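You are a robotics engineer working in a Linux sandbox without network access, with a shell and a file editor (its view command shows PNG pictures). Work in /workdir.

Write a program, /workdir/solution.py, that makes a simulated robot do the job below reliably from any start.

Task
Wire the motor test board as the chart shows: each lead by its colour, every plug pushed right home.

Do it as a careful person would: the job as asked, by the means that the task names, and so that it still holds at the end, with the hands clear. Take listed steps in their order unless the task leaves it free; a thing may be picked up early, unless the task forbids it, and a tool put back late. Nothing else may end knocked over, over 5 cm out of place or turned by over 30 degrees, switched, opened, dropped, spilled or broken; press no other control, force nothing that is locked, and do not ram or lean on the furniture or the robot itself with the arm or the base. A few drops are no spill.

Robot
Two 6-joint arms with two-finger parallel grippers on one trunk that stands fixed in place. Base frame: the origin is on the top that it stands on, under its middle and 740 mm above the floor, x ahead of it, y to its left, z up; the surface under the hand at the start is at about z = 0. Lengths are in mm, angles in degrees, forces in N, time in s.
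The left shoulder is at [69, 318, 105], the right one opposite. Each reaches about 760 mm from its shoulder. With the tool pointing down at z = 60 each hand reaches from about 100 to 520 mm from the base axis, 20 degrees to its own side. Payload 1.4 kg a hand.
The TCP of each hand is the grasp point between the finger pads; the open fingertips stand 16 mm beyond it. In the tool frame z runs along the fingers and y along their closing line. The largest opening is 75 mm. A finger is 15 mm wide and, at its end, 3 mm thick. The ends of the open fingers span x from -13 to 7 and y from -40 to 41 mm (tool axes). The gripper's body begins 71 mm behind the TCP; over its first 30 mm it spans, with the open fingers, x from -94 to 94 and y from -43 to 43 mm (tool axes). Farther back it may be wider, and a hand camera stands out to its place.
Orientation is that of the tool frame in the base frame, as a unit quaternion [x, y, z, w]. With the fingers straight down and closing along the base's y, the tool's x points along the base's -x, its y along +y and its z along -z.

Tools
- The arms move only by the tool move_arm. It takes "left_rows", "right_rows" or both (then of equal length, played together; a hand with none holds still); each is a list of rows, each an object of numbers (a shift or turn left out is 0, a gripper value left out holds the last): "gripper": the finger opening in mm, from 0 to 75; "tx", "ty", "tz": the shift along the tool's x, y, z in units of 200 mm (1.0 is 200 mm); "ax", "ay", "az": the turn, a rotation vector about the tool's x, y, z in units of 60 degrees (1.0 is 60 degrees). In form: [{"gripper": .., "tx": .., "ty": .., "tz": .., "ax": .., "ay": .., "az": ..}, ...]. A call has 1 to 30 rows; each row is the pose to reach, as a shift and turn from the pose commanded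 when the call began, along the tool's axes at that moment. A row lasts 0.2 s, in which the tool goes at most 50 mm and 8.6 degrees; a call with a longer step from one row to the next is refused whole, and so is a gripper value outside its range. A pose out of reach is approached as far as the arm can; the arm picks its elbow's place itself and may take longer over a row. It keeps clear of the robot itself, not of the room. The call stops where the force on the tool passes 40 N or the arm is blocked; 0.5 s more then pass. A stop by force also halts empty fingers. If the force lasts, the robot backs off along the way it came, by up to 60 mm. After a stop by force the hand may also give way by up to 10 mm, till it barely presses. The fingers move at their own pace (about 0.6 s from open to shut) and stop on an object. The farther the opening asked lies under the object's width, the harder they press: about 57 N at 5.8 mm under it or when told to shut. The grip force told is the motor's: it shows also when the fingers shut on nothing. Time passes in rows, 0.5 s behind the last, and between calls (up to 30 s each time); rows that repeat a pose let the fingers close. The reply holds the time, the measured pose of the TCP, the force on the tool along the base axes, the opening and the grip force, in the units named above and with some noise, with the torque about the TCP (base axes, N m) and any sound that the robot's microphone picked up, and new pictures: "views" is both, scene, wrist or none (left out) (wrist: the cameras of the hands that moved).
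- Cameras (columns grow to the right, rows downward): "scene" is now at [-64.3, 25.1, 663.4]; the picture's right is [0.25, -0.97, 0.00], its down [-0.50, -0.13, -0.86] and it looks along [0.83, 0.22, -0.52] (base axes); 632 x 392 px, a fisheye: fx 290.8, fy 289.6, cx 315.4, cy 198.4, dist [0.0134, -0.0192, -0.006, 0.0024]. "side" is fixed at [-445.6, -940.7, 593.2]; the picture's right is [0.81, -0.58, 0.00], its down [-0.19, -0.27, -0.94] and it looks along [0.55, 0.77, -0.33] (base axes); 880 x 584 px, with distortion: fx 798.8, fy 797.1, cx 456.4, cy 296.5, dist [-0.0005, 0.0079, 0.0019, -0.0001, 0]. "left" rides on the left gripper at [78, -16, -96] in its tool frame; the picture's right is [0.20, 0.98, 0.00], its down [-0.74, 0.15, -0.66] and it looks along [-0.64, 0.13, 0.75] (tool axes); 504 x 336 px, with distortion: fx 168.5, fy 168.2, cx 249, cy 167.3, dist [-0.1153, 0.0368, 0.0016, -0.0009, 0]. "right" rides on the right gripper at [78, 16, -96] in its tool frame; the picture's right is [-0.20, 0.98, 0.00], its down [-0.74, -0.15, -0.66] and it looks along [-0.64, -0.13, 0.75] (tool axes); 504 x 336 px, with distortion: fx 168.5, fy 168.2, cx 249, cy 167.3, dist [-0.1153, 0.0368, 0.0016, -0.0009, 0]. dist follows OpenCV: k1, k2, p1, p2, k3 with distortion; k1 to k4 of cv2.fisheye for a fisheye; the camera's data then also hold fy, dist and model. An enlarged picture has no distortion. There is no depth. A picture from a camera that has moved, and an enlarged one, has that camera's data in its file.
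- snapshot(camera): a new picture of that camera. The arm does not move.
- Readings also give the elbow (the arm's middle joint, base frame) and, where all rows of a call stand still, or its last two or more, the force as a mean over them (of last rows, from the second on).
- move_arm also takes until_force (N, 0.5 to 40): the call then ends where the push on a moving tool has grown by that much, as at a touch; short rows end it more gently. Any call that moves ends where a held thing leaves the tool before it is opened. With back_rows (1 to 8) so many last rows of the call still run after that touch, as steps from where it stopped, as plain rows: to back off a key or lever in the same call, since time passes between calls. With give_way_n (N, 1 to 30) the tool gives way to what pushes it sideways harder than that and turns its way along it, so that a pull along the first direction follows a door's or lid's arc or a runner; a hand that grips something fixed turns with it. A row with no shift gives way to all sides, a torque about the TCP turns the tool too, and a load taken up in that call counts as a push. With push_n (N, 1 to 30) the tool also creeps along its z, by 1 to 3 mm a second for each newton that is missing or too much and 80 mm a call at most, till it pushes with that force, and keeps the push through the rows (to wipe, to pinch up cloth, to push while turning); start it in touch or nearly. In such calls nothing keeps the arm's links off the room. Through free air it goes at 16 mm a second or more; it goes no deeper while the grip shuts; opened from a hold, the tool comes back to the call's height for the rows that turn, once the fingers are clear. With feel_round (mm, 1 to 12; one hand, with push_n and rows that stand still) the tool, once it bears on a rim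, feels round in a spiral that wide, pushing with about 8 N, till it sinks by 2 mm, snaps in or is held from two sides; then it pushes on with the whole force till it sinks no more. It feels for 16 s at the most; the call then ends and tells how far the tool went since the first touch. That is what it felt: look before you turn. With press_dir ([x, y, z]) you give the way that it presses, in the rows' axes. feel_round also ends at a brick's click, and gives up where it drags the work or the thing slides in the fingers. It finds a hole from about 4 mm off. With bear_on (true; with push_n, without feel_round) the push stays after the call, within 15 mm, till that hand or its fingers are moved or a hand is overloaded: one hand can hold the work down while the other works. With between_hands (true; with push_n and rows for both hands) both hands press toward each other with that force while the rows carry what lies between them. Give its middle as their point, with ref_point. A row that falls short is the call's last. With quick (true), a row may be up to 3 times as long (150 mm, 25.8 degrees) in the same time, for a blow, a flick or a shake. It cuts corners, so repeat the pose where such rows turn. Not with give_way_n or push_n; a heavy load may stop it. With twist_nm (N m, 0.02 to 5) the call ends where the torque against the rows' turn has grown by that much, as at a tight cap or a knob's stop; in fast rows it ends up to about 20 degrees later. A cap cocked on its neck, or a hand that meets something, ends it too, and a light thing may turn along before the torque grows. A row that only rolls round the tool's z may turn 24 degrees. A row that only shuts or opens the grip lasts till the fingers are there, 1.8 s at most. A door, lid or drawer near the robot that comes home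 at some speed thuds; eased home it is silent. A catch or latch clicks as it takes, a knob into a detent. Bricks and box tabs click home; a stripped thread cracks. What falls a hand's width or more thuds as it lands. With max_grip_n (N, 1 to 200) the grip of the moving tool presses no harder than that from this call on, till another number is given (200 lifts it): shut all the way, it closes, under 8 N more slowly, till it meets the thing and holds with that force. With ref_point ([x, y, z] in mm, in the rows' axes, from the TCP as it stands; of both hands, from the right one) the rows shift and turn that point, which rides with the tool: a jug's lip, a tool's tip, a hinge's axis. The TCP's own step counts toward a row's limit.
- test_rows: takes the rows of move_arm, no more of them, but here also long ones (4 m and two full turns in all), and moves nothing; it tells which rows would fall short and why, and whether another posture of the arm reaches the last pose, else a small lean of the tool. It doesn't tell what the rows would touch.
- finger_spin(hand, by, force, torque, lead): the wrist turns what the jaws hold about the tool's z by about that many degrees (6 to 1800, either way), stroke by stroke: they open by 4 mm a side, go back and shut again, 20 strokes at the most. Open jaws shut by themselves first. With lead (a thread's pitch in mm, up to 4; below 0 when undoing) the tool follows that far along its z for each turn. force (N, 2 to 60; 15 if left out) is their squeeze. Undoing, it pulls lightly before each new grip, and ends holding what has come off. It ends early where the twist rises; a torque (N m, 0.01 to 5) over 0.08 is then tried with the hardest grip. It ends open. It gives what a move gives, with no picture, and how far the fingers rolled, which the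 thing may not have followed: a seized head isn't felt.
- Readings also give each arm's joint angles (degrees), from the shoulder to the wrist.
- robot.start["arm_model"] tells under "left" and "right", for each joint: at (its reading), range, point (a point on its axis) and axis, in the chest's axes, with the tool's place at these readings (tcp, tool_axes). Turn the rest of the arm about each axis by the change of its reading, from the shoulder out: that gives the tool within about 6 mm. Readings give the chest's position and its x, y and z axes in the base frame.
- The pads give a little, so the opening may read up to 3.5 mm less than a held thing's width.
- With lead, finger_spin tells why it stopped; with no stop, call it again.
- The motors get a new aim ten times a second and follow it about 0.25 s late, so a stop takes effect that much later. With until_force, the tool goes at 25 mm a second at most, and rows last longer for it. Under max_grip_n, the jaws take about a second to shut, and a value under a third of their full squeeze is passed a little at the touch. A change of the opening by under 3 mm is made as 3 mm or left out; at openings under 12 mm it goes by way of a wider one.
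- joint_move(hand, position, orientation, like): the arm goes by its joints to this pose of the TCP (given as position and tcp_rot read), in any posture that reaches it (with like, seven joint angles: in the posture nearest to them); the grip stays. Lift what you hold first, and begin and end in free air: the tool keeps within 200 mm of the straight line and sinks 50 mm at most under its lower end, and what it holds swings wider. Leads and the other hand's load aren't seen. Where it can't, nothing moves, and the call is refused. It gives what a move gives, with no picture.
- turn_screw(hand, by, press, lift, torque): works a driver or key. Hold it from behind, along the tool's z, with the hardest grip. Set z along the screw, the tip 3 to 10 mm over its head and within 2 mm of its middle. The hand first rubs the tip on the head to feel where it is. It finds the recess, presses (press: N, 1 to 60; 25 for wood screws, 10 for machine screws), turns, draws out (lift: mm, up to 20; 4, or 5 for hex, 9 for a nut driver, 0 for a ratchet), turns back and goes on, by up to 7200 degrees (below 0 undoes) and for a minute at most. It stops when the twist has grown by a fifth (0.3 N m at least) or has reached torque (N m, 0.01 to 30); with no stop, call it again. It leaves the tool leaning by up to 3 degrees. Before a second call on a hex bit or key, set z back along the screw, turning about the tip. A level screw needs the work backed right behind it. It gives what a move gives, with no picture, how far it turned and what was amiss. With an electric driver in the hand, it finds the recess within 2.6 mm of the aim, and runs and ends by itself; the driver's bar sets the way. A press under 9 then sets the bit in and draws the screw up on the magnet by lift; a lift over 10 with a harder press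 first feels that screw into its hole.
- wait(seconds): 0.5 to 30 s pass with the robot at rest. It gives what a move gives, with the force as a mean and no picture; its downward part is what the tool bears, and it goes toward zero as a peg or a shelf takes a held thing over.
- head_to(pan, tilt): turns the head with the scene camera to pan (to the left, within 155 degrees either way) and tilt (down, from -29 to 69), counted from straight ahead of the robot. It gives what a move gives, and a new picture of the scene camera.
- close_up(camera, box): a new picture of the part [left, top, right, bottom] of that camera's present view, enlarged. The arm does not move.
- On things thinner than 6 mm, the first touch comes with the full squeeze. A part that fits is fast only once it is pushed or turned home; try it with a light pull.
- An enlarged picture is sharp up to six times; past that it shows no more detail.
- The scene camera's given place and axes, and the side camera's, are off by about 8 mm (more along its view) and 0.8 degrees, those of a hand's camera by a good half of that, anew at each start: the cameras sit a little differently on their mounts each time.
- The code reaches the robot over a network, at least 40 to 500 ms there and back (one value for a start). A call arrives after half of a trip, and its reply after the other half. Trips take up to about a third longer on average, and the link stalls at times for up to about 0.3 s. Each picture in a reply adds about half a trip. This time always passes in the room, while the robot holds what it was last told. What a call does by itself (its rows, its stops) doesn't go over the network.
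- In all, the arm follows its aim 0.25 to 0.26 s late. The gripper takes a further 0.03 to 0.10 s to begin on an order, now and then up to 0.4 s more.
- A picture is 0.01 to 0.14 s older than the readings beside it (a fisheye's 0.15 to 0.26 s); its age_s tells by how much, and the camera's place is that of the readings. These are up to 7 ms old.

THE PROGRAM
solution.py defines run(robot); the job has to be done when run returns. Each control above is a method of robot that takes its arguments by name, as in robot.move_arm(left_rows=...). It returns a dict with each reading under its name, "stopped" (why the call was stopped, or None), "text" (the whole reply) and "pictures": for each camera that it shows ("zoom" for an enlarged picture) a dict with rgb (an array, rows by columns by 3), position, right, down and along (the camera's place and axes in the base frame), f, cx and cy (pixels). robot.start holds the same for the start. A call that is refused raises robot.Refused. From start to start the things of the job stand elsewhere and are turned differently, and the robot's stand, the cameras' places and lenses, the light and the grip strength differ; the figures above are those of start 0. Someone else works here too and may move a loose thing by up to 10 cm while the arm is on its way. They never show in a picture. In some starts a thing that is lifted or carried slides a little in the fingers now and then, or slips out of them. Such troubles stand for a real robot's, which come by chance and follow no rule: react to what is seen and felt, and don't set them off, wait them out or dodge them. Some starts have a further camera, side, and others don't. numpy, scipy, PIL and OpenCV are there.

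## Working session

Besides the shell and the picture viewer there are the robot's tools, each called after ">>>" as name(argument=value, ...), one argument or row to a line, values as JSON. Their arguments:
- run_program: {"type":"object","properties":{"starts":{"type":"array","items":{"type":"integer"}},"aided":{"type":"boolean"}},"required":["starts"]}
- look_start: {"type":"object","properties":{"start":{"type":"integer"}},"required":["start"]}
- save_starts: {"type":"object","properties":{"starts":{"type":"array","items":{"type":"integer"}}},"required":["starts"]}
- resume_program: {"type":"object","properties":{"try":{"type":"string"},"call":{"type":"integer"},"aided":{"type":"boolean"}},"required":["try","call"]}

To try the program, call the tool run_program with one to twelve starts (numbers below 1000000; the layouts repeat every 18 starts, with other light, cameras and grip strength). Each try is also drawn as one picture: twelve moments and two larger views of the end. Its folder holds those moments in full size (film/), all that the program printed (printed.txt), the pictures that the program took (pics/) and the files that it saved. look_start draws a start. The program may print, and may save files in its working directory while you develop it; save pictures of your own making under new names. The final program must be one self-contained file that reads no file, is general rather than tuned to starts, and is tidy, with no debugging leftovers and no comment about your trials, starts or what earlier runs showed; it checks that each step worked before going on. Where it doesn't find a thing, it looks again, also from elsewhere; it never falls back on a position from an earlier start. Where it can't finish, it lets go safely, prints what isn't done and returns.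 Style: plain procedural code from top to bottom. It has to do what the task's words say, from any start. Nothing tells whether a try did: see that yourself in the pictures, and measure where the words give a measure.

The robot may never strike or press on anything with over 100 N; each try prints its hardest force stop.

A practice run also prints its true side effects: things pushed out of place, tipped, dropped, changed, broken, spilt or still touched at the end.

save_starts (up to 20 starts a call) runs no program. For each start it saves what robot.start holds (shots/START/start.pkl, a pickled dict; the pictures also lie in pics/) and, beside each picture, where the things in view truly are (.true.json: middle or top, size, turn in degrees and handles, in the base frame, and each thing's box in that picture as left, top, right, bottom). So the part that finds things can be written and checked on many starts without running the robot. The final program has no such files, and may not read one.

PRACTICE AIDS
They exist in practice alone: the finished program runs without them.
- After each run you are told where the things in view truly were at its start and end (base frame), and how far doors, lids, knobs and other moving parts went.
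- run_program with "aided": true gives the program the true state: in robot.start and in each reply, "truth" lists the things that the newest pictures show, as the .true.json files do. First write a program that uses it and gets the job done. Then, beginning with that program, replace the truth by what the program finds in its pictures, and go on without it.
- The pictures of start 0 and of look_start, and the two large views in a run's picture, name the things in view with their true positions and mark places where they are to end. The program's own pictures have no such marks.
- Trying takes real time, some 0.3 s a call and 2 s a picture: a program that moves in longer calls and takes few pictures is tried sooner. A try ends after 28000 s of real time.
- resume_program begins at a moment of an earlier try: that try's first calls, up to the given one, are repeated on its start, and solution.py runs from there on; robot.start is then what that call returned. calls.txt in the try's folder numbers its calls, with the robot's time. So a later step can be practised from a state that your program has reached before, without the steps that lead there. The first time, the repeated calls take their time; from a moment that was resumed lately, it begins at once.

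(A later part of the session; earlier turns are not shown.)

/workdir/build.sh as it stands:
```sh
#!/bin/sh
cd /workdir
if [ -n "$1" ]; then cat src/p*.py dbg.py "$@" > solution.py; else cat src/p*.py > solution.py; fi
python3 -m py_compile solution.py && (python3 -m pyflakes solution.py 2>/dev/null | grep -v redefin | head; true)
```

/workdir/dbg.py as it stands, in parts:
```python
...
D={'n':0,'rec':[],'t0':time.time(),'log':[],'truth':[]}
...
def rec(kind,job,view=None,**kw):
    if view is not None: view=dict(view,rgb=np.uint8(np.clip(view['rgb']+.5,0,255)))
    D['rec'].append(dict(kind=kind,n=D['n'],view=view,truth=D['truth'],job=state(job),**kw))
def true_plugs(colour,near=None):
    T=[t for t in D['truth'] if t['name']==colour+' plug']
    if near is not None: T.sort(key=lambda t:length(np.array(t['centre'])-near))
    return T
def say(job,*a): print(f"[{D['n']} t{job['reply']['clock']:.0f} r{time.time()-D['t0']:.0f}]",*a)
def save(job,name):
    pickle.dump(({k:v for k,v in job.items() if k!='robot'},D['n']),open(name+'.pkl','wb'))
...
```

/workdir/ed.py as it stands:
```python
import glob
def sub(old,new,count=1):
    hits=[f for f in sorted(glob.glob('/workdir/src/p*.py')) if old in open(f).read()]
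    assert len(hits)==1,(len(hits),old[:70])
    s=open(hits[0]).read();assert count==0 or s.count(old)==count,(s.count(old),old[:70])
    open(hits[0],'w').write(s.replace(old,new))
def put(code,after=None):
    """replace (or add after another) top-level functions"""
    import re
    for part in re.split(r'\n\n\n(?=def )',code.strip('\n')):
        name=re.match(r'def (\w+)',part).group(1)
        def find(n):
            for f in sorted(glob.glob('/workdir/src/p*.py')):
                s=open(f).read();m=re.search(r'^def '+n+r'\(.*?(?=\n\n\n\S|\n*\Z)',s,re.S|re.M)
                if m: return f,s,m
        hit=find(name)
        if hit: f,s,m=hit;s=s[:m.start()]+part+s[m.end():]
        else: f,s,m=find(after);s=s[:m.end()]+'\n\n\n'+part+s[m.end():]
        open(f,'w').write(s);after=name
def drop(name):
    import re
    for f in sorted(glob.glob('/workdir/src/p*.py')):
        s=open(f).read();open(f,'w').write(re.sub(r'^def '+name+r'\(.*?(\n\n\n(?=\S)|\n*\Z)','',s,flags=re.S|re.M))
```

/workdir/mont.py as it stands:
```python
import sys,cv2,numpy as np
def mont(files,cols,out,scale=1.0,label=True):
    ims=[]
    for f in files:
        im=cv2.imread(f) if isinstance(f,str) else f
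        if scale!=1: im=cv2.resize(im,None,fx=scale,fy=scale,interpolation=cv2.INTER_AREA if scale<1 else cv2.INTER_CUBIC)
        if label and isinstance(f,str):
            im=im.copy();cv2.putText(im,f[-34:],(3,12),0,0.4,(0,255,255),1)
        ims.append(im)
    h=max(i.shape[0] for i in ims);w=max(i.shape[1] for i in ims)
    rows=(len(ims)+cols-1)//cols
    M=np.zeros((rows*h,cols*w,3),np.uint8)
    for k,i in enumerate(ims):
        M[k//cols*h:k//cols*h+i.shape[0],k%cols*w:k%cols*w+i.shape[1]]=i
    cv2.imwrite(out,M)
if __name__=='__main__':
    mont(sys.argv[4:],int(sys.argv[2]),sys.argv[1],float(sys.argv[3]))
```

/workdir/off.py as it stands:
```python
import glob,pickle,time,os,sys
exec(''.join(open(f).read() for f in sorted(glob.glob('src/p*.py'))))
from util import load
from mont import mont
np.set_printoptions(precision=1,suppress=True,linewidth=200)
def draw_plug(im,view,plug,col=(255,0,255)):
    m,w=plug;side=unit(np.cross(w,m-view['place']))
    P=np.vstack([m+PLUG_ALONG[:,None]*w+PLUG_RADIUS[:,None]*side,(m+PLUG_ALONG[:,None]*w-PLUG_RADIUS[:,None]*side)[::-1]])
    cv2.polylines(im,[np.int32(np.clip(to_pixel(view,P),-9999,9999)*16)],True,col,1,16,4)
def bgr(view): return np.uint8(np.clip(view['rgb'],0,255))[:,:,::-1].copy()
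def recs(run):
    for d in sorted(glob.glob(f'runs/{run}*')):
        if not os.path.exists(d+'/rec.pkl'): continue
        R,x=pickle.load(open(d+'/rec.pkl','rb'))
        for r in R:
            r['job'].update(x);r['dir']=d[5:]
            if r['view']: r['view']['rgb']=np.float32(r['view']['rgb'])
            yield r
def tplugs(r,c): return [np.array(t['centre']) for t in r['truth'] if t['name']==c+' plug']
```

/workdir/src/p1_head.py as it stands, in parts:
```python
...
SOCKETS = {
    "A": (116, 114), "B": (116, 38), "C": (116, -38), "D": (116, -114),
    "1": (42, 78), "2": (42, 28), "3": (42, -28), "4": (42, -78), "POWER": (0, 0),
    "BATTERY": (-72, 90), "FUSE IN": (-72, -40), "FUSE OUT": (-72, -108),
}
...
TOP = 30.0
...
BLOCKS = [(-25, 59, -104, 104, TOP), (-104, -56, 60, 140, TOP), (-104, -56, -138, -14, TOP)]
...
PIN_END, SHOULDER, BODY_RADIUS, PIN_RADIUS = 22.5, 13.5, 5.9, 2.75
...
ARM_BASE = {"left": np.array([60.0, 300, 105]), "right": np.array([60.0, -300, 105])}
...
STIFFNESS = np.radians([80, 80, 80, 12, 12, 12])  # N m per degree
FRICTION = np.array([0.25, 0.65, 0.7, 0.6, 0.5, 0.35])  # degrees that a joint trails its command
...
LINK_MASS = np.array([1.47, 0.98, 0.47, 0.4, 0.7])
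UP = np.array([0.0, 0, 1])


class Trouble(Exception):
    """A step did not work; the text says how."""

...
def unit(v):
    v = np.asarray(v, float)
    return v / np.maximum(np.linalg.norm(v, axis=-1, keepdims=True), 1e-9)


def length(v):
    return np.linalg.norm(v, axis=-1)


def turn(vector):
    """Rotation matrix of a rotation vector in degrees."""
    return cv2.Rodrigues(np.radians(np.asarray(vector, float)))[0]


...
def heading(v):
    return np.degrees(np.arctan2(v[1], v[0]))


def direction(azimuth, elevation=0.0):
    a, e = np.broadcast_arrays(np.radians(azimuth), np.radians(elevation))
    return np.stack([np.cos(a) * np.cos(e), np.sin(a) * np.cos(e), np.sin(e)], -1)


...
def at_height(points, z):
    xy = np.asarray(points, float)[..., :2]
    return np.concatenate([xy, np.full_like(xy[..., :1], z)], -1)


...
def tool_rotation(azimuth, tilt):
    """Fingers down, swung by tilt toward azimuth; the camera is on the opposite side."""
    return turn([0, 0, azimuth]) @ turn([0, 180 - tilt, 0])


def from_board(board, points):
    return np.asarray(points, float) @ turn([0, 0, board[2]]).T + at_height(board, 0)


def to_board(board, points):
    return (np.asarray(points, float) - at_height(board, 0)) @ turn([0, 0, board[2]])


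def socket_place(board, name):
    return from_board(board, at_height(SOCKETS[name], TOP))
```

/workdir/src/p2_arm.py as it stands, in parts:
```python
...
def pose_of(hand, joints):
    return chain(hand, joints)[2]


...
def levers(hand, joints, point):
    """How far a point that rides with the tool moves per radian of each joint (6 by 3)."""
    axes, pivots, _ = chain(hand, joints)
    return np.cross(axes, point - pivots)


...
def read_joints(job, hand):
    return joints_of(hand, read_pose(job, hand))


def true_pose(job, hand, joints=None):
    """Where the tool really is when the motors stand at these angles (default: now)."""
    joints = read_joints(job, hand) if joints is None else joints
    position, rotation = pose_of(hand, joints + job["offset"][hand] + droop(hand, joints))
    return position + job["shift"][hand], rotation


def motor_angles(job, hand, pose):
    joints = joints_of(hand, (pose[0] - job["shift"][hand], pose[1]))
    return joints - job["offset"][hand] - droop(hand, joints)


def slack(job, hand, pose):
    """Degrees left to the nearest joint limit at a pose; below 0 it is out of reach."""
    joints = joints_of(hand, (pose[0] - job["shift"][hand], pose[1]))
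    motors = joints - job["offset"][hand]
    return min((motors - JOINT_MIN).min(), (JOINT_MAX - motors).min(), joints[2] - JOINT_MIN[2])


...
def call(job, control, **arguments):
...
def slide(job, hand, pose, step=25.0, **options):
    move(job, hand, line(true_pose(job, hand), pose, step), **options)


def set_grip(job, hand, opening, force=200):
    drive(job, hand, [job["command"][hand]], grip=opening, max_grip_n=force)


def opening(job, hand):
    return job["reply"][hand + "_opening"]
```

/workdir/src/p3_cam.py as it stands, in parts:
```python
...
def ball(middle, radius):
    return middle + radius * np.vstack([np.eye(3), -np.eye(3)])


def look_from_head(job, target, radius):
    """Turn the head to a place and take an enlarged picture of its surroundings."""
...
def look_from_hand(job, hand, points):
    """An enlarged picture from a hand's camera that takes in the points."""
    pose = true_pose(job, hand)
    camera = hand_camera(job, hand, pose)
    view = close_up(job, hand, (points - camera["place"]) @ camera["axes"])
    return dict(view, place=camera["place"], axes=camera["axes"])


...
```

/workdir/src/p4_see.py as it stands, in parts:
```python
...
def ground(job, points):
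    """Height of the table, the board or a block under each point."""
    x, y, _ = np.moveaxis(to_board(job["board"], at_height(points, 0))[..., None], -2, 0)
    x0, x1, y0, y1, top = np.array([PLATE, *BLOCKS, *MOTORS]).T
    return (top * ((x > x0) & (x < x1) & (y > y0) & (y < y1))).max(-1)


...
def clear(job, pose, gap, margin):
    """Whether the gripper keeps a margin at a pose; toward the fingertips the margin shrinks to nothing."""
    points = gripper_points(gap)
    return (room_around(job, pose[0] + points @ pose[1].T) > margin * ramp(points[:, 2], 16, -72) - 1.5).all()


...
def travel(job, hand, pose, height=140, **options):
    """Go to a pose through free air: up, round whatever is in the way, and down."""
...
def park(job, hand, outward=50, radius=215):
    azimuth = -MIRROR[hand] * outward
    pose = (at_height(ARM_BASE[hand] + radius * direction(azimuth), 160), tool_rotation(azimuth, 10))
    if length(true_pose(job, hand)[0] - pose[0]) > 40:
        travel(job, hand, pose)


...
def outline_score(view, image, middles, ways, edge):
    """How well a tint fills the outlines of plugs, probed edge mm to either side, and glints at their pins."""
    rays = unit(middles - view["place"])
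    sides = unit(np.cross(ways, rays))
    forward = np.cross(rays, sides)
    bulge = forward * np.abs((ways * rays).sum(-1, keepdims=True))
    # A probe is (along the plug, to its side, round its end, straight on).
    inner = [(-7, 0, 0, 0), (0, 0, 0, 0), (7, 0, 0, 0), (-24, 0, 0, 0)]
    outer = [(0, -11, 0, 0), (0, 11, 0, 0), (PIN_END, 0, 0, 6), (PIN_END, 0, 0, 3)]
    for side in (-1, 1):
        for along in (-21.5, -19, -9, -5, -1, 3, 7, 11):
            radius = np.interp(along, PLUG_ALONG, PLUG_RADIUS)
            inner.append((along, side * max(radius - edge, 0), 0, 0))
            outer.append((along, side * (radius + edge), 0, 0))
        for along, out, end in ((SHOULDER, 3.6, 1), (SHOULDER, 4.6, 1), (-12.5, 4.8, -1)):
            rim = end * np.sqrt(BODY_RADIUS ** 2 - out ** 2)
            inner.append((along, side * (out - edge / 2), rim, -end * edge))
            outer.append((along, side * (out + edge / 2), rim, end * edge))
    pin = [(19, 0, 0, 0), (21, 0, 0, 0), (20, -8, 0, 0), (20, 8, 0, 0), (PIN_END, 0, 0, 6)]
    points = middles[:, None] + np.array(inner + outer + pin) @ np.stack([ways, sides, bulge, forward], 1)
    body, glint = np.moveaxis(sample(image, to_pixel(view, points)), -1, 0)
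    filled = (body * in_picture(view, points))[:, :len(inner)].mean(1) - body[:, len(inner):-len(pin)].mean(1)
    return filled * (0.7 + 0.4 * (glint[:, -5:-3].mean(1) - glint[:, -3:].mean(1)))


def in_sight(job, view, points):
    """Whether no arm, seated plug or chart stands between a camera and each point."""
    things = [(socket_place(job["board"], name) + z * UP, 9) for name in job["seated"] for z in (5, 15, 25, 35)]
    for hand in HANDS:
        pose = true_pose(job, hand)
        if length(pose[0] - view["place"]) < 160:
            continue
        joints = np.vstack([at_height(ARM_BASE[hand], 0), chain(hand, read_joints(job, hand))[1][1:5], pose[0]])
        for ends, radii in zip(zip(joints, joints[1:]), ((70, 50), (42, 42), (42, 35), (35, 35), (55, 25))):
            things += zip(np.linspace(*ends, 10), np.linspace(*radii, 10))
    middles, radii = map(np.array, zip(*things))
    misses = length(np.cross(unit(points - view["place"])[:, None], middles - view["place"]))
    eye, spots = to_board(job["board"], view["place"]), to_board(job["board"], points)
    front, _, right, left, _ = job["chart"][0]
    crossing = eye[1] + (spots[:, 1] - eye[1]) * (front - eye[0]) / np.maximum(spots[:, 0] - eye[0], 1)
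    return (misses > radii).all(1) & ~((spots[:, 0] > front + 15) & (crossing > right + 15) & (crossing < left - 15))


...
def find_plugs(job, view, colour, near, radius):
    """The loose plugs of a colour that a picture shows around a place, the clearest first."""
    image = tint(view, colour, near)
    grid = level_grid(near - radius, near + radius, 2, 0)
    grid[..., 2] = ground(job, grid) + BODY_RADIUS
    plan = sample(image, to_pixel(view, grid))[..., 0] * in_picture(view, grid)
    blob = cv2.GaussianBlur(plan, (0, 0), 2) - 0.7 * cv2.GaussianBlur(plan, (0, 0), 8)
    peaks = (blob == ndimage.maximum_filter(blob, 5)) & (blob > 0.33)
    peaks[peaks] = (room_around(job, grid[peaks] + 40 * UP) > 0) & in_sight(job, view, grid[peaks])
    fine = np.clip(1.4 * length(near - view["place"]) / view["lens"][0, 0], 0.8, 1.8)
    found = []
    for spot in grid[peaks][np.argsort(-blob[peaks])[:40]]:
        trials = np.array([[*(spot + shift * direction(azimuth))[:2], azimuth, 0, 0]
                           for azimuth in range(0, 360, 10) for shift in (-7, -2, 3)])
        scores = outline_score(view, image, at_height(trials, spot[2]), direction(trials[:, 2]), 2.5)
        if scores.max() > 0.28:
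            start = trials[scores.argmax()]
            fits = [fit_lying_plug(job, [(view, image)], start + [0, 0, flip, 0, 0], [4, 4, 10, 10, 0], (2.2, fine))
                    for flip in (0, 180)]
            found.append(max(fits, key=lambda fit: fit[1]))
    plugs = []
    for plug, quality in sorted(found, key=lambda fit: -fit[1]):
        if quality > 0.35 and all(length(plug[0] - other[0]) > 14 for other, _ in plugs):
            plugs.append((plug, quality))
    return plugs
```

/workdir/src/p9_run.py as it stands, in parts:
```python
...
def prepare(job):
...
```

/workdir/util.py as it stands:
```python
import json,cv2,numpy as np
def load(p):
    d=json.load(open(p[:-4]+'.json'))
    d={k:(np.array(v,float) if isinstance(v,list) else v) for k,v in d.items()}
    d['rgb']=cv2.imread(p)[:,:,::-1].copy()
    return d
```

View /workdir/v/a.png

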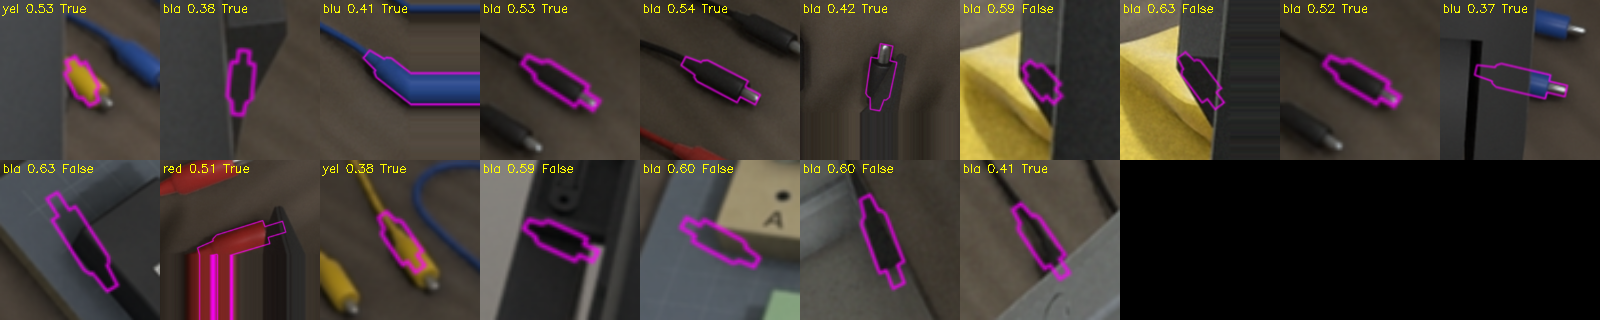

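```bash
cd /workdir && python3 - <<'E'
from ed import *
sub("(0.7 + 0.4 * (glint","(0.6 + 0.5 * (glint")
sub("((70, 50), (42, 42), (42, 35)","((70, 55), (46, 50), (50, 35)")
sub("if scores.max() > 0.28:","if scores.max() > 0.25:")
sub('''UP = np.array([0.0, 0, 1])
''','''UP = np.array([0.0, 0, 1])
PAD = np.array([-1.0, 0, 10])  # where the fingers press on a plug, in the tool's frame
GRIP_AT = -2.0  # where along a plug they take it
HELD_ANGLE = 14.0  # a plug held at this angle to the fingers points straight away from the wrist
''')
put('''
def tool_point(pose, point):
    return pose[0] + pose[1] @ point


def pushing(job, hand, point, force):
    """The command that makes a point of the tool push with a force from where it stands."""
    joints = read_joints(job, hand)
    return joints + levers(hand, joints, tool_point(pose_of(hand, joints), point)) @ force / 1000 / STIFFNESS


def come_down(job, hand, point, target, tolerance, beyond):
    """Aim a point of the tool at a target with the wrist, then lower it there from the shoulder."""
    for tries_left in range(7, -1, -1):
        joints, command = read_joints(job, hand), job["command"][hand].copy()
        arms = np.radians(levers(hand, joints, tool_point(pose_of(hand, joints), point))[[1, 3, 4]])
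        change = np.linalg.solve(arms.T, target - tool_point(true_pose(job, hand), point))
        misses = np.abs(change[1:]) * length(arms[1:])
        if misses.max() < tolerance or not tries_left:
            break
        for joint, angle, miss in zip((3, 4), change[1:], misses):
            if miss >= tolerance:
                lead = max(FRICTION[joint], np.sign(angle) * (command[joint] - joints[joint]))
                command[joint] = joints[joint] + angle + np.sign(angle) * lead
        drive(job, hand, [command])
    command[1] = joints[1] + change[0] + FRICTION[1] + beyond / length(arms[0])
    drive(job, hand, [command], step=8)


def relax(job, hand):
    drive(job, hand, [read_joints(job, hand)])
''','slide')
E
cat > src/p5_job.py <<'E'
# ---------------------------------------------------------------- picking

def grasp_pose(job, plug, tilt, roll=0, twist=0):
    """The tool's pose with its pads on a lying plug and its tips on what the plug lies on."""
    azimuth = heading(plug[1]) + 180 + twist
    rotation = turn(roll * direction(azimuth)) @ tool_rotation(azimuth, tilt)
    grip = plug[0] + GRIP_AT * plug[1]
    corners = grip + (list(itertools.product((-4, 7), (-7, 7), (16,))) - PAD) @ rotation.T
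    floor = max(ground(job, corners).max(), grip[2] - BODY_RADIUS)
    return grip - rotation @ PAD + (floor - corners[:, 2].min()) * UP, rotation


def backed_off(pose, distance):
    return pose[0] + distance * unit(UP - pose[1][:, 2]), pose[1]


def can_stand(job, hand, pose, gap):
    """Whether the tool can come down to a pose."""
    above = backed_off(pose, 45)
    return (slack(job, hand, pose) > 3 and slack(job, hand, above) > 1
            and clear(job, pose, gap, 10) and clear(job, above, gap + 12, 10))


def grasp_choices():
    """(cost, tilt, roll, twist), best first; from a cost of 200 on, a grasp is only good for moving the plug."""
    choices = []
    for tilt, roll, twist, flip in itertools.product(range(-25, 46, 5), (0, 8, -8, 16, -16),
                                                     (0, 15, -15, 30, -30, 45, -45), (0, 180)):
        usable = not flip and tilt <= 10 and abs(twist) <= 30 and abs(roll) <= 8
        choices.append((2 * abs(roll) + 1.5 * abs(twist) + (tilt + 25 if usable else 200 + abs(tilt)),
                        tilt, roll, twist + flip))
    return sorted(choices)


def plan_grasp(job, hand, plug):
    """The cost and the pose of a hand's best grasp on a plug."""
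    for cost, *angles in grasp_choices():
        pose = grasp_pose(job, plug, *angles)
        if can_stand(job, hand, pose, 22):
            return cost, pose
    return np.inf, None


def holds_plug(job, hand):
    return 7.5 < opening(job, hand) < 12


def pick(job, hand, colour, plug):
    """Take a plug off the table; returns the plug in the tool's frame."""
    for _ in range(4):
        pose = plan_grasp(job, hand, plug)[1]
        if pose is None:
            raise Trouble("the plug is out of reach")
        above = backed_off(pose, 45)
        travel(job, hand, above, 0 if length(true_pose(job, hand)[0] - above[0]) < 60 else 140, grip=40)
        found = find_plugs(job, look_from_hand(job, hand, ball(plug[0], 55)), colour, plug[0], 55)
        found = [other for other, quality in found if quality > 0.5]
        if not found:
            raise Trouble("the plug is not where it seemed to be")
        expected, plug = plug, min(found, key=lambda other: length(other[0] - plug[0]))
        pose = plan_grasp(job, hand, plug)[1]
        if pose and length(plug[0] - expected[0]) < 14 and plug[1] @ expected[1] > 0.95:
            break
    else:
        raise Trouble("the plug does not show clearly")
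    slide(job, hand, (pose[0] + 18 * UP, pose[1]), 15, grip=24)
    come_down(job, hand, PAD, tool_point(pose, PAD), 1.3, 2)
    set_grip(job, hand, 0)
    position, rotation = true_pose(job, hand)
    if not holds_plug(job, hand):
        raise Trouble("the fingers did not close on the plug alone")
    slide(job, hand, backed_off(pose, 45), 15)
    return (plug[0] - position) @ rotation * [1, 0, 1], unit(plug[1] @ rotation * [1, 0, 1])


def let_go(job, hand):
    """Open the fingers a little and draw them off."""
    relax(job, hand)
    set_grip(job, hand, 26)
    slide(job, hand, backed_off(true_pose(job, hand), 55), 15)


# ---------------------------------------------------------------- standing a plug up

def held_angle(held):
    return np.degrees(np.arctan2(held[1][0], held[1][2]))


def hinge(held):
    """The point that a held plug turns about between the pads."""
    return held[0] + (PAD - held[0]) @ held[1] * held[1]


def swung(held, angle):
    way = turn([0, angle, 0]) @ UP
    return hinge(held) + (held[0] - hinge(held)) @ held[1] * way, way


def swing_pose(held, wall, part):
    """The tool's pose when part (0 to 1) of the swing against a wall is done."""
    spot, normal = wall
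    first_tilt = max(HELD_ANGLE, held_angle(held) - 55)
    tilt = first_tilt + part * (HELD_ANGLE - first_tilt)
    lean = np.radians(held_angle(held) - first_tilt) * (1 - part)
    ahead = (held[0] - hinge(held)) @ held[1]
    to_ball = ahead + PIN_END - PIN_RADIUS
    out = max(to_ball * np.sin(lean) + PIN_RADIUS, (ahead + SHOULDER) * np.sin(lean) + BODY_RADIUS * np.cos(lean))
    rotation = tool_rotation(heading(normal), tilt)
    return spot + out * normal + to_ball * np.cos(lean) * UP - rotation @ hinge(held), rotation


def find_wall(job, hand, held, sockets):
    """A spot on a block's side, near the sockets, where a hand can swing its plug: (spot, normal)."""
    walls = []
    for x0, x1, y0, y1, _ in BLOCKS:
        walls += [((x, y), azimuth) for x, azimuth in ((x0, 180), (x1, 0)) for y in np.arange(y0 + 14, y1 - 13, 12)]
        walls += [((x, y), azimuth) for y, azimuth in ((y0, -90), (y1, 90)) for x in np.arange(x0 + 14, x1 - 13, 10)]
    middle = np.mean([SOCKETS[name] for name in sockets], 0)
    for place, azimuth in sorted(walls, key=lambda wall: length(wall[0] - middle)):
        wall = (from_board(job["board"], at_height(place, TOP - 8)), direction(azimuth + job["board"][2]))
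        if ground(job, wall[0] + 28 * wall[1]) < TOP and all(
                can_stand(job, hand, swing_pose(held, wall, part), 24) for part in (0, 0.5, 1)):
            return wall
    return None


def stand_up(job, hand, held, wall):
    """Swing the held plug in line with the fingers: hold it lightly and draw its pin against a wall."""
    position, rotation = swing_pose(held, wall, 0)
    start = (position + 3 * wall[1], rotation)
    slide(job, hand, (start[0] + 18 * UP, rotation), 15)
    come_down(job, hand, PAD, tool_point(start, PAD), 1.5, 0)
    set_grip(job, hand, 0, LIGHT_GRIP)
    for part in (0.25, 0.5, 0.75, 1, 1, 1, 1, 1):
        pose = swing_pose(held, wall, part)
        drive(job, hand, [motor_angles(job, hand, pose) + job["command"][hand] - read_joints(job, hand)], step=6)
        short = (tool_point(true_pose(job, hand), PAD) - tool_point(pose, PAD)) @ wall[1]
        if part == 1 and short < 1:
            break
    set_grip(job, hand, 0)
    relax(job, hand)
    slide(job, hand, (pose[0] + 5 * wall[1] + 30 * UP, pose[1]), 15)
    return swung(held, HELD_ANGLE + 3.5 * short)


# ---------------------------------------------------------------- plugging in

def pin_end(plug):
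    return plug[0] + PIN_END * plug[1]


def upright_pose(held, azimuth, place):
    """The tool's pose that holds the plug upright with the end of its pin at a place."""
    rotation = tool_rotation(azimuth, held_angle(held))
    return place - rotation @ pin_end(held), rotation


def way_in(job, hand, held, name):
    """An azimuth at which a hand can push its plug into a socket, or None."""
    socket = socket_place(job["board"], name)
    outward = np.clip(heading(socket - ARM_BASE[hand]), -60, 60)
    for azimuth in outward + np.array([0, 20, -20, 40, -40, 60, -60, 80, -80]):
        if can_stand(job, hand, upright_pose(held, azimuth, socket - 9 * UP), 26):
            return azimuth
    return None


E
sed -i 's/^HELD_ANGLE = /LIGHT_GRIP = 3.0  # N; lets a plug swing between the pads\nHELD_ANGLE = /' src/p1_head.py
cat > m2.py <<'E'
_drive=drive
def drive(job,hand,aims,**kw):
    _drive(job,hand,aims,**kw)
    if D.get('v'): say(job,'  pad',to_board(job['board'],tool_point(true_pose(job,hand),PAD)),'lead',job['command'][hand]-read_joints(job,hand),opening(job,hand),job['reply'][hand+'_grasp_force'])
def inhand(job,h,c,held,tag):
    pose=true_pose(job,h);v=look_from_hand(job,h,ball(tool_point(pose,held[0]+8*held[1]),22))
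    T=true_plugs(c,pose[0]);rec('held',job,v,hand=h,colour=c,held=held,tag=tag)
    if T:
        tilt=np.degrees(np.arcsin(-pose[1][2,0]))
        say(job,tag,'held',held[0],round(held_angle(held)),'true',(np.array(T[0]['centre'])+D['gauge']-pose[0])@pose[1],T[0].get('tilt'),'tool tilt',round(tilt),[t['centre'] for t in T[1:]])
def main(job):
    if 'wiring' not in job: prepare(job);call(job,'wait',seconds=.5);save(job,'job0');say(job,'ready',job['board'])
    x,y,_=job['board'];h='left'
    for c in ('blue','black'):
        park(job,h,*((-35,380) if c=='black' else ()))
        near=np.array([450 if c=='blue' else 250,y+440,0]);P=find_plugs(job,look_from_head(job,near,330),c,near,330)
        plug=min((p for p,q in P[:2] if q>.45),key=lambda p:plan_grasp(job,h,p)[0]);say(job,c,plug[0],plan_grasp(job,h,plug)[0])
        D['gauge']=(plug[0]-true_plugs(c,plug[0])[0]['centre'])*[1,0,0]
        held=pick(job,h,c,plug);inhand(job,h,c,held,'picked')
        name=job['wiring'][c][0];wall=find_wall(job,h,held,job['wiring'][c]);say(job,'wall',to_board(job['board'],wall[0]),wall[1])
        travel(job,h,backed_off(swing_pose(held,wall,0),40));inhand(job,h,c,held,'at wall')
        D['v']=c=='blue';held=stand_up(job,h,held,wall);D['v']=0;inhand(job,h,c,held,'stood')
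        az=way_in(job,h,held,name);s=socket_place(job['board'],name)-10*direction(az)
        slide(job,h,upright_pose(held,az,s+12*UP));come_down(job,h,pin_end(held),s,2,4);inhand(job,h,c,held,'touch')
        travel(job,h,(from_board(job['board'],[0 if c=='blue' else 80,240,25]),tool_rotation(0,10)));let_go(job,h)
E
./build.sh m2.py
```

```text
(no output)
```

>>> run_program(
  starts=[2,4,6,9],
  aided=true,
)

```text
start 2: the program ran to its end; ended at 182 s after 134 calls; force stops 0; side effects: none; picture: runs/022_start2/film.png
truly, at the start (base frame, mm): red lead middle [209.0, 579.0, 3.0]; red plug middle [214.0, 494.0, 6.0], turned 17.0 degrees; red plug middle [254.0, 507.0, 6.0], turned -162.0 degrees; black lead middle [293.0, 634.0, 3.0]; black plug middle [293.0, 549.0, 6.0], turned 14.0 degrees; black plug middle [333.0, 560.0, 6.0], turned -165.0 degrees; blue lead middle [470.0, 516.0, 3.0]; blue plug middle [445.0, 435.0, 6.0], turned -3.0 degrees; blue plug middle [487.0, 433.0, 6.0], turned 178.0 degrees; yellow lead middle [586.0, 600.0, 3.0]; yellow plug middle [531.0, 535.0, 6.0], turned -27.0 degrees; yellow plug middle [569.0, 517.0, 6.0], turned 154.0 degrees; green lead middle [472.0, -463.0, 3.0]; green plug middle [425.0, -393.0, 6.0], turned -160.0 degrees; green plug middle [465.0, -379.0, 6.0], turned 19.0 degrees; white lead middle [625.0, -414.0, 3.0]
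truly, at the end (base frame, mm): red lead middle [209.0, 579.0, 3.0]; red plug middle [214.0, 494.0, 6.0], turned 17.0 degrees; red plug middle [254.0, 507.0, 6.0], turned -162.0 degrees; black lead middle [469.0, 292.0, 9.0]; black plug middle [426.0, 269.0, 6.0], turned -126.0 degrees; black plug middle [488.0, 218.0, 16.0], turned 21.0 degrees; blue lead middle [449.0, 333.0, 4.0]; blue plug middle [354.0, 289.0, 7.0], turned 158.0 degrees; blue plug middle [499.0, 238.0, 6.0], turned 16.0 degrees; yellow lead middle [586.0, 600.0, 3.0]; yellow plug middle [531.0, 535.0, 6.0], turned -27.0 degrees; yellow plug middle [569.0, 517.0, 6.0], turned 154.0 degrees; green lead middle [472.0, -463.0, 3.0]; green plug middle [425.0, -393.0, 6.0], turned -160.0 degrees; green plug middle [465.0, -379.0, 6.0], turned 19.0 degrees; white lead middle [625.0, -414.0, 3.0]
[70 t101 r92] ready [310.1  48.8  -5.9]
[72 t102 r94] blue [439.  429.6   6. ] 0.0
[80 t112 r102] picked held [ 1.5 -0.  10. ] 70 true [ 1.7 -7.1 11.3] 90 tool tilt -20 [[489.0, 433.0, 6.0]]
[80 t112 r102] wall [59. 90. 22.] [ 1.  -0.1  0. ]
[82 t117 r109] at wall held [ 1.5 -0.  10. ] 70 true [ 0.7  0.6 10.7] 55 tool tilt 14 [[510.0, 239.0, 7.0]]
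[83 t118 r111]   pad [82.3 89.8 51.4] lead [-0.3  0.6  0.6 -0.7  0.1 -0.5] 10.5 57.4
[84 t118 r112]   pad [84.9 89.6 51.5] lead [-0.2  0.5  0.7 -0.9 -0.  -0.5] 10.5 57.2
[85 t120 r114]   pad [82.9 91.  33.9] lead [-0.1  0.6  0.5 -0.6  0.1 -0.2] 10.5 56.8
[86 t121 r115]   pad [82.8 90.8 33.9] lead [-0.1  0.6  0.5 -0.6  0.1 -0.3] 11.4 6.4
[87 t122 r116]   pad [79.4 90.7 30.8] lead [ 0.1 -0.9  1.  -0.3  0.2  0.2] 11.4 6.7
[88 t123 r117]   pad [78.3 89.7 39.6] lead [ 0.3 -1.3  1.1  1.1 -0.   0.2] 11.4 7.1
[89 t124 r119]   pad [76.4 89.5 43.1] lead [ 0.4 -1.   0.7  3.2 -0.5  0.3] 11.6 6.6
[90 t126 r121]   pad [62.8 92.5 45.1] lead [ 0.4 -0.7  0.8  2.4 -0.8  0.5] 11.1 2.6
[91 t127 r124]   pad [60.4 93.2 44.9] lead [ 0.4 -0.8  0.8  1.8 -0.8  0.3] 10.0 57.1
[92 t128 r125]   pad [61.1 94.9 44.9] lead [ 0.2  0.1 -0.1  0.2 -0.3 -0. ] 10.0 57.0
[93 t129 r127]   pad [70.3 91.  73.6] lead [-0.   0.4 -0.4  0.2 -0.7 -0.3] 10.0 57.4
[94 t129 r128] stood held [-0.5  0.  11.6] 5 true [-6.9  0.7 17.2] 12 tool tilt 14 [[502.0, 227.0, 10.0]]
[97 t131 r133] touch held [-0.5  0.  11.6] 5 true [-5.8 -0.5 16.1] 22 tool tilt 4 [[507.0, 227.0, 9.0]]
[104 t142 r145] black [289.4 541.3   5.9] 10.0
[112 t153 r155] picked held [ 0.2 -0.   9.8] 79 true [ -0.4 -12.   10.6] 89 tool tilt -10 [[336.0, 560.0, 6.0]]
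[112 t153 r155] wall [-56. -52.  22.] [ 1.  -0.1  0. ]
[114 t159 r166] at wall held [ 0.2 -0.   9.8] 79 true [ 0.5  3.1 10.8] 54 tool tilt 24 [[410.0, 172.0, 21.0]]
[126 t171 r189] stood held [-0.7  0.  10.6] 13 true [-2.5  1.7 16.5] 13 tool tilt 14 [[410.0, 172.0, 21.0]]
[130 t175 r198] touch held [-0.7  0.  10.6] 13 true [-3.1  1.2 14.7] 15 tool tilt 12 [[410.0, 172.0, 21.0]]

start 4: the program ran to its end; ended at 194 s after 138 calls; force stops 0; side effects: none; picture: runs/022_start4/film.png
truly, at the start (base frame, mm): red lead middle [209.0, 629.0, 3.0]; red plug middle [157.0, 562.0, 6.0], turned -24.0 degrees; red plug middle [195.0, 545.0, 6.0], turned 157.0 degrees; black lead middle [292.0, 651.0, 3.0]; black plug middle [277.0, 568.0, 6.0], turned 3.0 degrees; black plug middle [320.0, 571.0, 6.0], turned -173.0 degrees; blue lead middle [287.0, 553.0, 3.0]; blue plug middle [317.0, 474.0, 6.0], turned 34.0 degrees; blue plug middle [351.0, 498.0, 6.0], turned -144.0 degrees; yellow lead middle [547.0, 502.0, 3.0]; yellow plug middle [532.0, 419.0, 6.0], turned 4.0 degrees; yellow plug middle [574.0, 422.0, 6.0], turned -175.0 degrees; green lead middle [376.0, -387.0, 3.0]; green plug middle [377.0, -304.0, 7.0], turned -57.0 degrees; green plug middle [420.0, -313.0, 6.0], turned 165.0 degrees; white lead middle [590.0, -499.0, 3.0]
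truly, at the end (base frame, mm): red lead middle [209.0, 629.0, 3.0]; red plug middle [157.0, 562.0, 6.0], turned -24.0 degrees; red plug middle [195.0, 545.0, 6.0], turned 157.0 degrees; black lead middle [393.0, 279.0, 24.0]; black plug middle [381.0, 336.0, 6.0], turned 7.0 degrees; black plug middle [388.0, 318.0, 15.0], turned -67.0 degrees; blue lead middle [340.0, 255.0, 13.0]; blue plug middle [394.0, 349.0, 6.0], turned -2.0 degrees; blue plug middle [298.0, 298.0, 7.0], turned 126.0 degrees; yellow lead middle [547.0, 502.0, 3.0]; yellow plug middle [532.0, 419.0, 6.0], turned 4.0 degrees; yellow plug middle [574.0, 422.0, 6.0], turned -175.0 degrees; green lead middle [376.0, -387.0, 3.0]; green plug middle [377.0, -304.0, 7.0], turned -57.0 degrees; green plug middle [420.0, -313.0, 6.0], turned 165.0 degrees; white lead middle [590.0, -499.0, 3.0]
[70 t104 r88] ready [315.5  84.4   4.4]
[72 t105 r90] blue [346.8 499.    5.9] 0.0
[80 t115 r100] picked held [0.4 0.  9.9] 64 true [ 7.3 -0.8 14.1] 89 tool tilt -25 [[316.0, 473.0, 6.0]]
[80 t115 r100] wall [59. 90. 22.] [1.  0.1 0. ]
[82 t120 r110] at wall held [0.4 0.  9.9] 64 true [ 4.6 -1.  11.3] 49 tool tilt 14 [[392.0, 362.0, 6.0]]
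[83 t121 r112]   pad [79.3 89.5 51.6] lead [-0.5  0.6  0.5 -0.7  0.2 -0.5] 10.5 59.8
[84 t122 r113]   pad [80.9 89.4 49.3] lead [-0.4  0.4  0.2 -0.8  0.2 -0.5] 10.5 58.5
[85 t123 r114]   pad [83.7 88.3 49. ] lead [-0.3  0.3  0.2 -0.6  0.2 -0.5] 10.5 59.2
[86 t124 r116]   pad [83.3 90.7 35.2] lead [-0.   0.7 -0.  -0.2  0.1 -0.3] 10.5 59.2
[87 t126 r118]   pad [83.3 90.7 35.1] lead [-0.   0.7 -0.  -0.1  0.1 -0.3] 11.4 7.4
[88 t127 r119]   pad [79.2 91.1 31.2] lead [ 0.3 -0.9  0.5  0.5 -0.1  0.1] 11.4 7.3
[89 t128 r121]   pad [78.1 89.5 41.7] lead [ 0.6 -1.1  0.8  1.6 -0.3  0.3] 11.4 7.9
[90 t129 r123]   pad [76.2 88.9 43.6] lead [ 0.7 -1.   1.   3.2 -0.7  0.5] 11.6 5.7
[91 t130 r124]   pad [72.2 89.2 45. ] lead [ 0.9 -0.8  1.2  4.4 -1.2  0.6] 11.6 5.4
[92 t131 r127]   pad [53.4 92.  40.9] lead [ 0.5 -0.5  0.6  2.5 -0.9  0.4] 10.9 1.7
[93 t133 r129]   pad [53.  92.  40.9] lead [ 0.4 -0.4  0.5  2.5 -0.9  0.4] 9.5 58.9
[94 t134 r130]   pad [54.3 92.5 40.8] lead [-0.  -0.2  0.3 -0.1 -0.4 -0.1] 9.5 58.8
[95 t135 r133]   pad [71.5 90.4 74. ] lead [-0.2  0.2 -0.3  0.4 -0.3 -0.2] 9.5 59.2
[96 t135 r133] stood held [-1.3  0.  10.4] -28 true [-7.1 -3.5 16.7] 9 tool tilt 14 [[391.0, 361.0, 6.0]]
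[99 t140 r142] touch held [-1.3  0.  10.4] -28 true [-10.   -2.1  15. ] 35 tool tilt -29 [[394.0, 355.0, 6.0]]
[106 t153 r162] black [342.4 522.3   5.9] 0.0
[114 t164 r171] picked held [-0.4 -0.  10.2] 64 true [-1.3 -0.  10.8] 90 tool tilt -25 [[378.0, 305.0, 7.0]]
[114 t164 r171] wall [-56. -52.  22.] [1.  0.1 0. ]
[116 t169 r183] at wall held [-0.4 -0.  10.2] 64 true [ 4.3  0.5 11.9] 51 tool tilt 14 [[374.0, 246.0, 19.0]]
[130 t183 r209] stood held [-0.9  0.  10.6] 12 true [ 1.  -0.8 14.6] 29 tool tilt 14 [[374.0, 246.0, 18.0]]
[134 t187 r221] touch held [-0.9  0.  10.6] 12 true [-1.6 -3.8 13.8] 32 tool tilt 11 [[375.0, 246.0, 19.0]]

start 6: the program ran to its end; ended at 167 s after 110 calls; force stops 0; side effects: none; picture: runs/022_start6/film.png
truly, at the start (base frame, mm): red lead middle [220.0, 514.0, 3.0]; red plug middle [183.0, 438.0, 6.0], turned -13.0 degrees; red plug middle [224.0, 430.0, 6.0], turned 168.0 degrees; black lead middle [384.0, 409.0, 3.0]; black plug middle [357.0, 329.0, 6.0], turned -5.0 degrees; black plug middle [399.0, 325.0, 6.0], turned 176.0 degrees; blue lead middle [464.0, 413.0, 3.0]; blue plug middle [458.0, 338.0, 6.0], turned -7.0 degrees; blue plug middle [500.0, 333.0, 6.0], turned 173.0 degrees; yellow lead middle [485.0, 550.0, 3.0]; yellow plug middle [451.0, 473.0, 6.0], turned 97.0 degrees; yellow plug middle [493.0, 466.0, 6.0], turned 172.0 degrees; green lead middle [435.0, -514.0, 3.0]; green plug middle [408.0, -434.0, 6.0], turned -175.0 degrees; green plug middle [450.0, -430.0, 6.0], turned 4.0 degrees; white lead middle [602.0, -539.0, 3.0]
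truly, at the end (base frame, mm): red lead middle [220.0, 514.0, 3.0]; red plug middle [183.0, 438.0, 6.0], turned -13.0 degrees; red plug middle [224.0, 430.0, 6.0], turned 168.0 degrees; black lead middle [384.0, 409.0, 3.0]; black plug middle [357.0, 329.0, 6.0], turned -5.0 degrees; black plug middle [399.0, 325.0, 6.0], turned 176.0 degrees; blue lead middle [403.0, 226.0, 3.0]; blue plug middle [329.0, 174.0, 6.0], turned -67.0 degrees; blue plug middle [445.0, 140.0, 6.0], turned 172.0 degrees; yellow lead middle [485.0, 550.0, 3.0]; yellow plug middle [453.0, 473.0, 6.0], turned -7.0 degrees; yellow plug middle [493.0, 466.0, 6.0], turned 172.0 degrees; green lead middle [435.0, -514.0, 3.0]; green plug middle [408.0, -434.0, 6.0], turned -175.0 degrees; green plug middle [450.0, -430.0, 6.0], turned 4.0 degrees; white lead middle [602.0, -539.0, 3.0]
[71 t116 r98] ready [325.5 -67.9   0.9]
[73 t118 r101] blue [463.6 339.2   5.9] 0.0
[82 t130 r110] picked held [ 1.   0.  10.4] 65 true [ 0.5 -7.9  9.9] 90 tool tilt -25 [[501.0, 333.0, 6.0]]
[82 t130 r110] wall [59. 90. 22.] [1. 0. 0.]
[84 t136 r118] at wall held [ 1.   0.  10.4] 65 true [-4.7  2.2 14.3] 51 tool tilt 13 [[437.0, 130.0, 11.0]]
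[85 t137 r120]   pad [80.1 91.2 52.9] lead [-0.2  0.7  0.5 -0.8  0.6 -0.1] 10.5 59.9
[86 t138 r122]   pad [82.3 90.2 50.7] lead [-0.1  0.7  0.  -0.8  0.5 -0.1] 10.5 59.2
[87 t139 r123]   pad [82.6 90.  50.2] lead [-0.2  0.7 -0.1 -0.9  0.4 -0.2] 10.5 60.4
[88 t140 r124]   pad [82.6 90.1 35.8] lead [-0.2  0.7 -0.1 -0.5  0.3 -0.2] 10.5 60.0
[89 t141 r125]   pad [83.1 90.6 35.3] lead [-0.1  0.8 -0.3 -0.2  0.2 -0. ] 11.3 6.4
[90 t142 r127]   pad [77.8 91.6 31.4] lead [ 0.2 -0.7  0.4 -0.4  0.3  0.2] 11.3 6.8
[91 t143 r129]   pad [75.4 90.9 37.9] lead [ 0.6 -1.3  0.6  0.1  0.2  0.5] 11.3 6.6
[92 t144 r131]   pad [72.  90.5 43.9] lead [ 0.7 -1.2  0.6  0.6 -0.6  0.2] 11.5 7.4
[93 t146 r132]   pad [69.7 89.5 45.1] lead [ 0.7 -1.   0.7  1.4 -1.4  0.1] 11.5 7.3
[94 t147 r134]   pad [67.6 89.4 44.6] lead [ 0.7 -0.7  0.5  2.1 -1.8  0.1] 11.5 7.3
[95 t148 r136]   pad [66.5 89.1 44.9] lead [ 0.6 -0.3  0.2  2.6 -2.   0. ] 11.5 7.0
[96 t149 r137]   pad [65.6 89.3 44.9] lead [ 0.5  0.1  0.   3.  -2.1 -0. ] 11.5 7.2
[97 t150 r139]   pad [65.3 89.5 45.2] lead [ 0.6  0.1  0.1  2.8 -2.   0. ] 10.5 59.7
[98 t150 r141]   pad [67.9 90.  45.4] lead [ 0.2  0.   0.   0.3 -0.3  0.1] 10.5 60.1
[99 t152 r142]   pad [69.8 89.3 74.5] lead [-0.3  0.7 -0.5  0.4 -0.3 -0.3] 10.5 60.1
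[100 t152 r144] stood held [-0.2  0.  11.4] 15 true [-5.9  0.5 14.8] 29 tool tilt 14 [[438.0, 132.0, 9.0]]
[103 t155 r150] touch held [-0.2  0.  11.4] 15 true [-5.3  1.8 14.1] 29 tool tilt 14 [[444.0, 132.0, 9.0]]
Traceback (most recent call last):
  File "solution.py", line 1150, in run
    try: main(job)
         ~~~~^^^^^
  File "solution.py", line 1170, in main
    plug=min((p for p,q in P[:2] if q>.45),key=lambda p:plan_grasp(job,h,p)[0]);say(job,c,plug[0],plan_grasp(job,h,plug)[0])
ValueError: min() iterable argument is empty

start 9: the program ran to its end; ended at 152 s after 111 calls; force stops 0; side effects: none; picture: runs/022_start9/film.png
truly, at the start (base frame, mm): red lead middle [155.0, 516.0, 3.0]; red plug middle [153.0, 432.0, 6.0], turned 12.0 degrees; red plug middle [194.0, 441.0, 6.0], turned -167.0 degrees; black lead middle [312.0, 469.0, 3.0]; black plug middle [271.0, 395.0, 6.0], turned -15.0 degrees; black plug middle [312.0, 385.0, 6.0], turned 166.0 degrees; blue lead middle [490.0, 428.0, 3.0]; blue plug middle [466.0, 347.0, 6.0], turned -3.0 degrees; blue plug middle [508.0, 345.0, 6.0], turned 178.0 degrees; yellow lead middle [505.0, 489.0, 4.0]; yellow plug middle [482.0, 407.0, 6.0], turned -7.0 degrees; yellow plug middle [523.0, 406.0, 6.0], turned -2.0 degrees; green lead middle [454.0, -535.0, 3.0]; green plug middle [434.0, -453.0, 6.0], turned -180.0 degrees; green plug middle [476.0, -453.0, 6.0], turned -1.0 degrees; white lead middle [568.0, -617.0, 3.0]
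truly, at the end (base frame, mm): red lead middle [155.0, 516.0, 3.0]; red plug middle [153.0, 432.0, 6.0], turned 12.0 degrees; red plug middle [194.0, 441.0, 6.0], turned -167.0 degrees; black lead middle [312.0, 469.0, 3.0]; black plug middle [271.0, 395.0, 6.0], turned -15.0 degrees; black plug middle [312.0, 385.0, 6.0], turned 166.0 degrees; blue lead middle [435.0, 162.0, 24.0]; blue plug middle [356.0, 224.0, 6.0], turned -161.0 degrees; blue plug middle [520.0, 231.0, 6.0], turned 135.0 degrees; yellow lead middle [543.0, 277.0, 7.0]; yellow plug middle [485.0, 333.0, 6.0], turned 26.0 degrees; yellow plug middle [530.0, 368.0, 6.0], turned 19.0 degrees; green lead middle [454.0, -535.0, 3.0]; green plug middle [434.0, -453.0, 6.0], turned -180.0 degrees; green plug middle [476.0, -453.0, 6.0], turned -1.0 degrees; white lead middle [568.0, -617.0, 3.0]
[71 t106 r92] ready [334.1 -10.5  -1.1]
[73 t107 r94] blue [457.5 343.9   5.9] 0.0
[83 t118 r104] picked held [ 1.9 -0.   8.6] 64 true [ 5.2 -2.4 10.7] 90 tool tilt -25 [[508.0, 345.0, 6.0]]
[83 t118 r104] wall [59. 90. 22.] [ 1. -0.  0.]
[85 t123 r122] at wall held [ 1.9 -0.   8.6] 64 true [ 2.4 -2.9 12. ] 50 tool tilt 13 [[537.0, 256.0, 9.0]]
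[86 t124 r129]   pad [81.8 91.1 52.5] lead [-0.1  0.9  0.4 -0.8  0.7 -0.6] 10.7 60.2
[87 t125 r134]   pad [84.7 90.3 48.6] lead [-0.   0.4  0.4 -0.7  0.7 -0.3] 10.7 60.4
[88 t126 r138]   pad [82.7 91.4 32.2] lead [-0.1  0.6  0.1 -0.4  0.6 -0.1] 10.7 59.8
[89 t127 r139]   pad [82.8 91.4 32.2] lead [-0.1  0.6 -0.  -0.3  0.5 -0.1] 11.4 7.6
[90 t128 r142]   pad [78.1 91.5 30.3] lead [ 0.1 -1.1  1.1 -1.   0.5  0.3] 11.4 8.2
[91 t129 r145]   pad [76.4 91.8 38.1] lead [ 0.4 -0.9  0.4  0.4 -0.   0.1] 11.4 7.6
[92 t130 r147]   pad [75.4 90.2 39.1] lead [ 0.5 -1.   0.   1.9 -0.8  0. ] 11.4 7.5
[93 t132 r150]   pad [74.1 89.3 42.6] lead [ 0.7 -1.3  0.5  3.  -1.5  0.3] 11.7 6.1
[94 t133 r152]   pad [71.6 89.3 44.9] lead [ 0.7 -1.   0.7  3.9 -2.   0.4] 11.7 7.0
[95 t134 r154]   pad [70.  88.9 45.2] lead [ 0.7 -0.4  0.6  4.7 -2.5  0.6] 11.7 6.5
[96 t134 r157]   pad [64.5 88.8 44.7] lead [ 0.6 -0.   0.6  4.3 -2.1  0.3] 11.7 7.2
[97 t136 r162]   pad [64.2 89.  44.6] lead [ 0.6  0.   0.5  4.3 -2.1  0.3] 10.7 59.5
[98 t137 r164]   pad [66.6 89.3 44.7] lead [ 0.  -0.   0.   0.4 -0.5 -0.1] 10.7 60.4
[99 t138 r167]   pad [72.3 90.3 73.4] lead [-0.2  0.6 -0.2  0.2 -0.4 -0.5] 10.7 60.0
[100 t138 r167] stood held [0.3 0.  9.7] 7 true [-0.6 -3.4 13.4] 25 tool tilt 14 [[539.0, 252.0, 8.0]]
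[104 t141 r183] touch held [0.3 0.  9.7] 7 true [-1.  -2.2 12.6] 33 tool tilt 6 [[540.0, 251.0, 8.0]]
Traceback (most recent call last):
  File "solution.py", line 1150, in run
    try: main(job)
         ~~~~^^^^^
  File "solution.py", line 1170, in main
    plug=min((p for p,q in P[:2] if q>.45),key=lambda p:plan_grasp(job,h,p)[0]);say(job,c,plug[0],plan_grasp(job,h,plug)[0])
ValueError: min() iterable argument is empty
```

```bash
cd /workdir && cat > t.py <<'E'
exec(open('off.py').read())
ims=[]
for r in recs('022'):
    if r['kind']=='held' and r['dir'][-1] in '24':
        im=bgr(r['view']);cv2.putText(im,r['dir']+r['tag'],(2,12),0,.45,(0,255,255));ims.append(im)
mont(ims,4,'v/a.png')
E
python3 t.py
```

```text
(no output)
```

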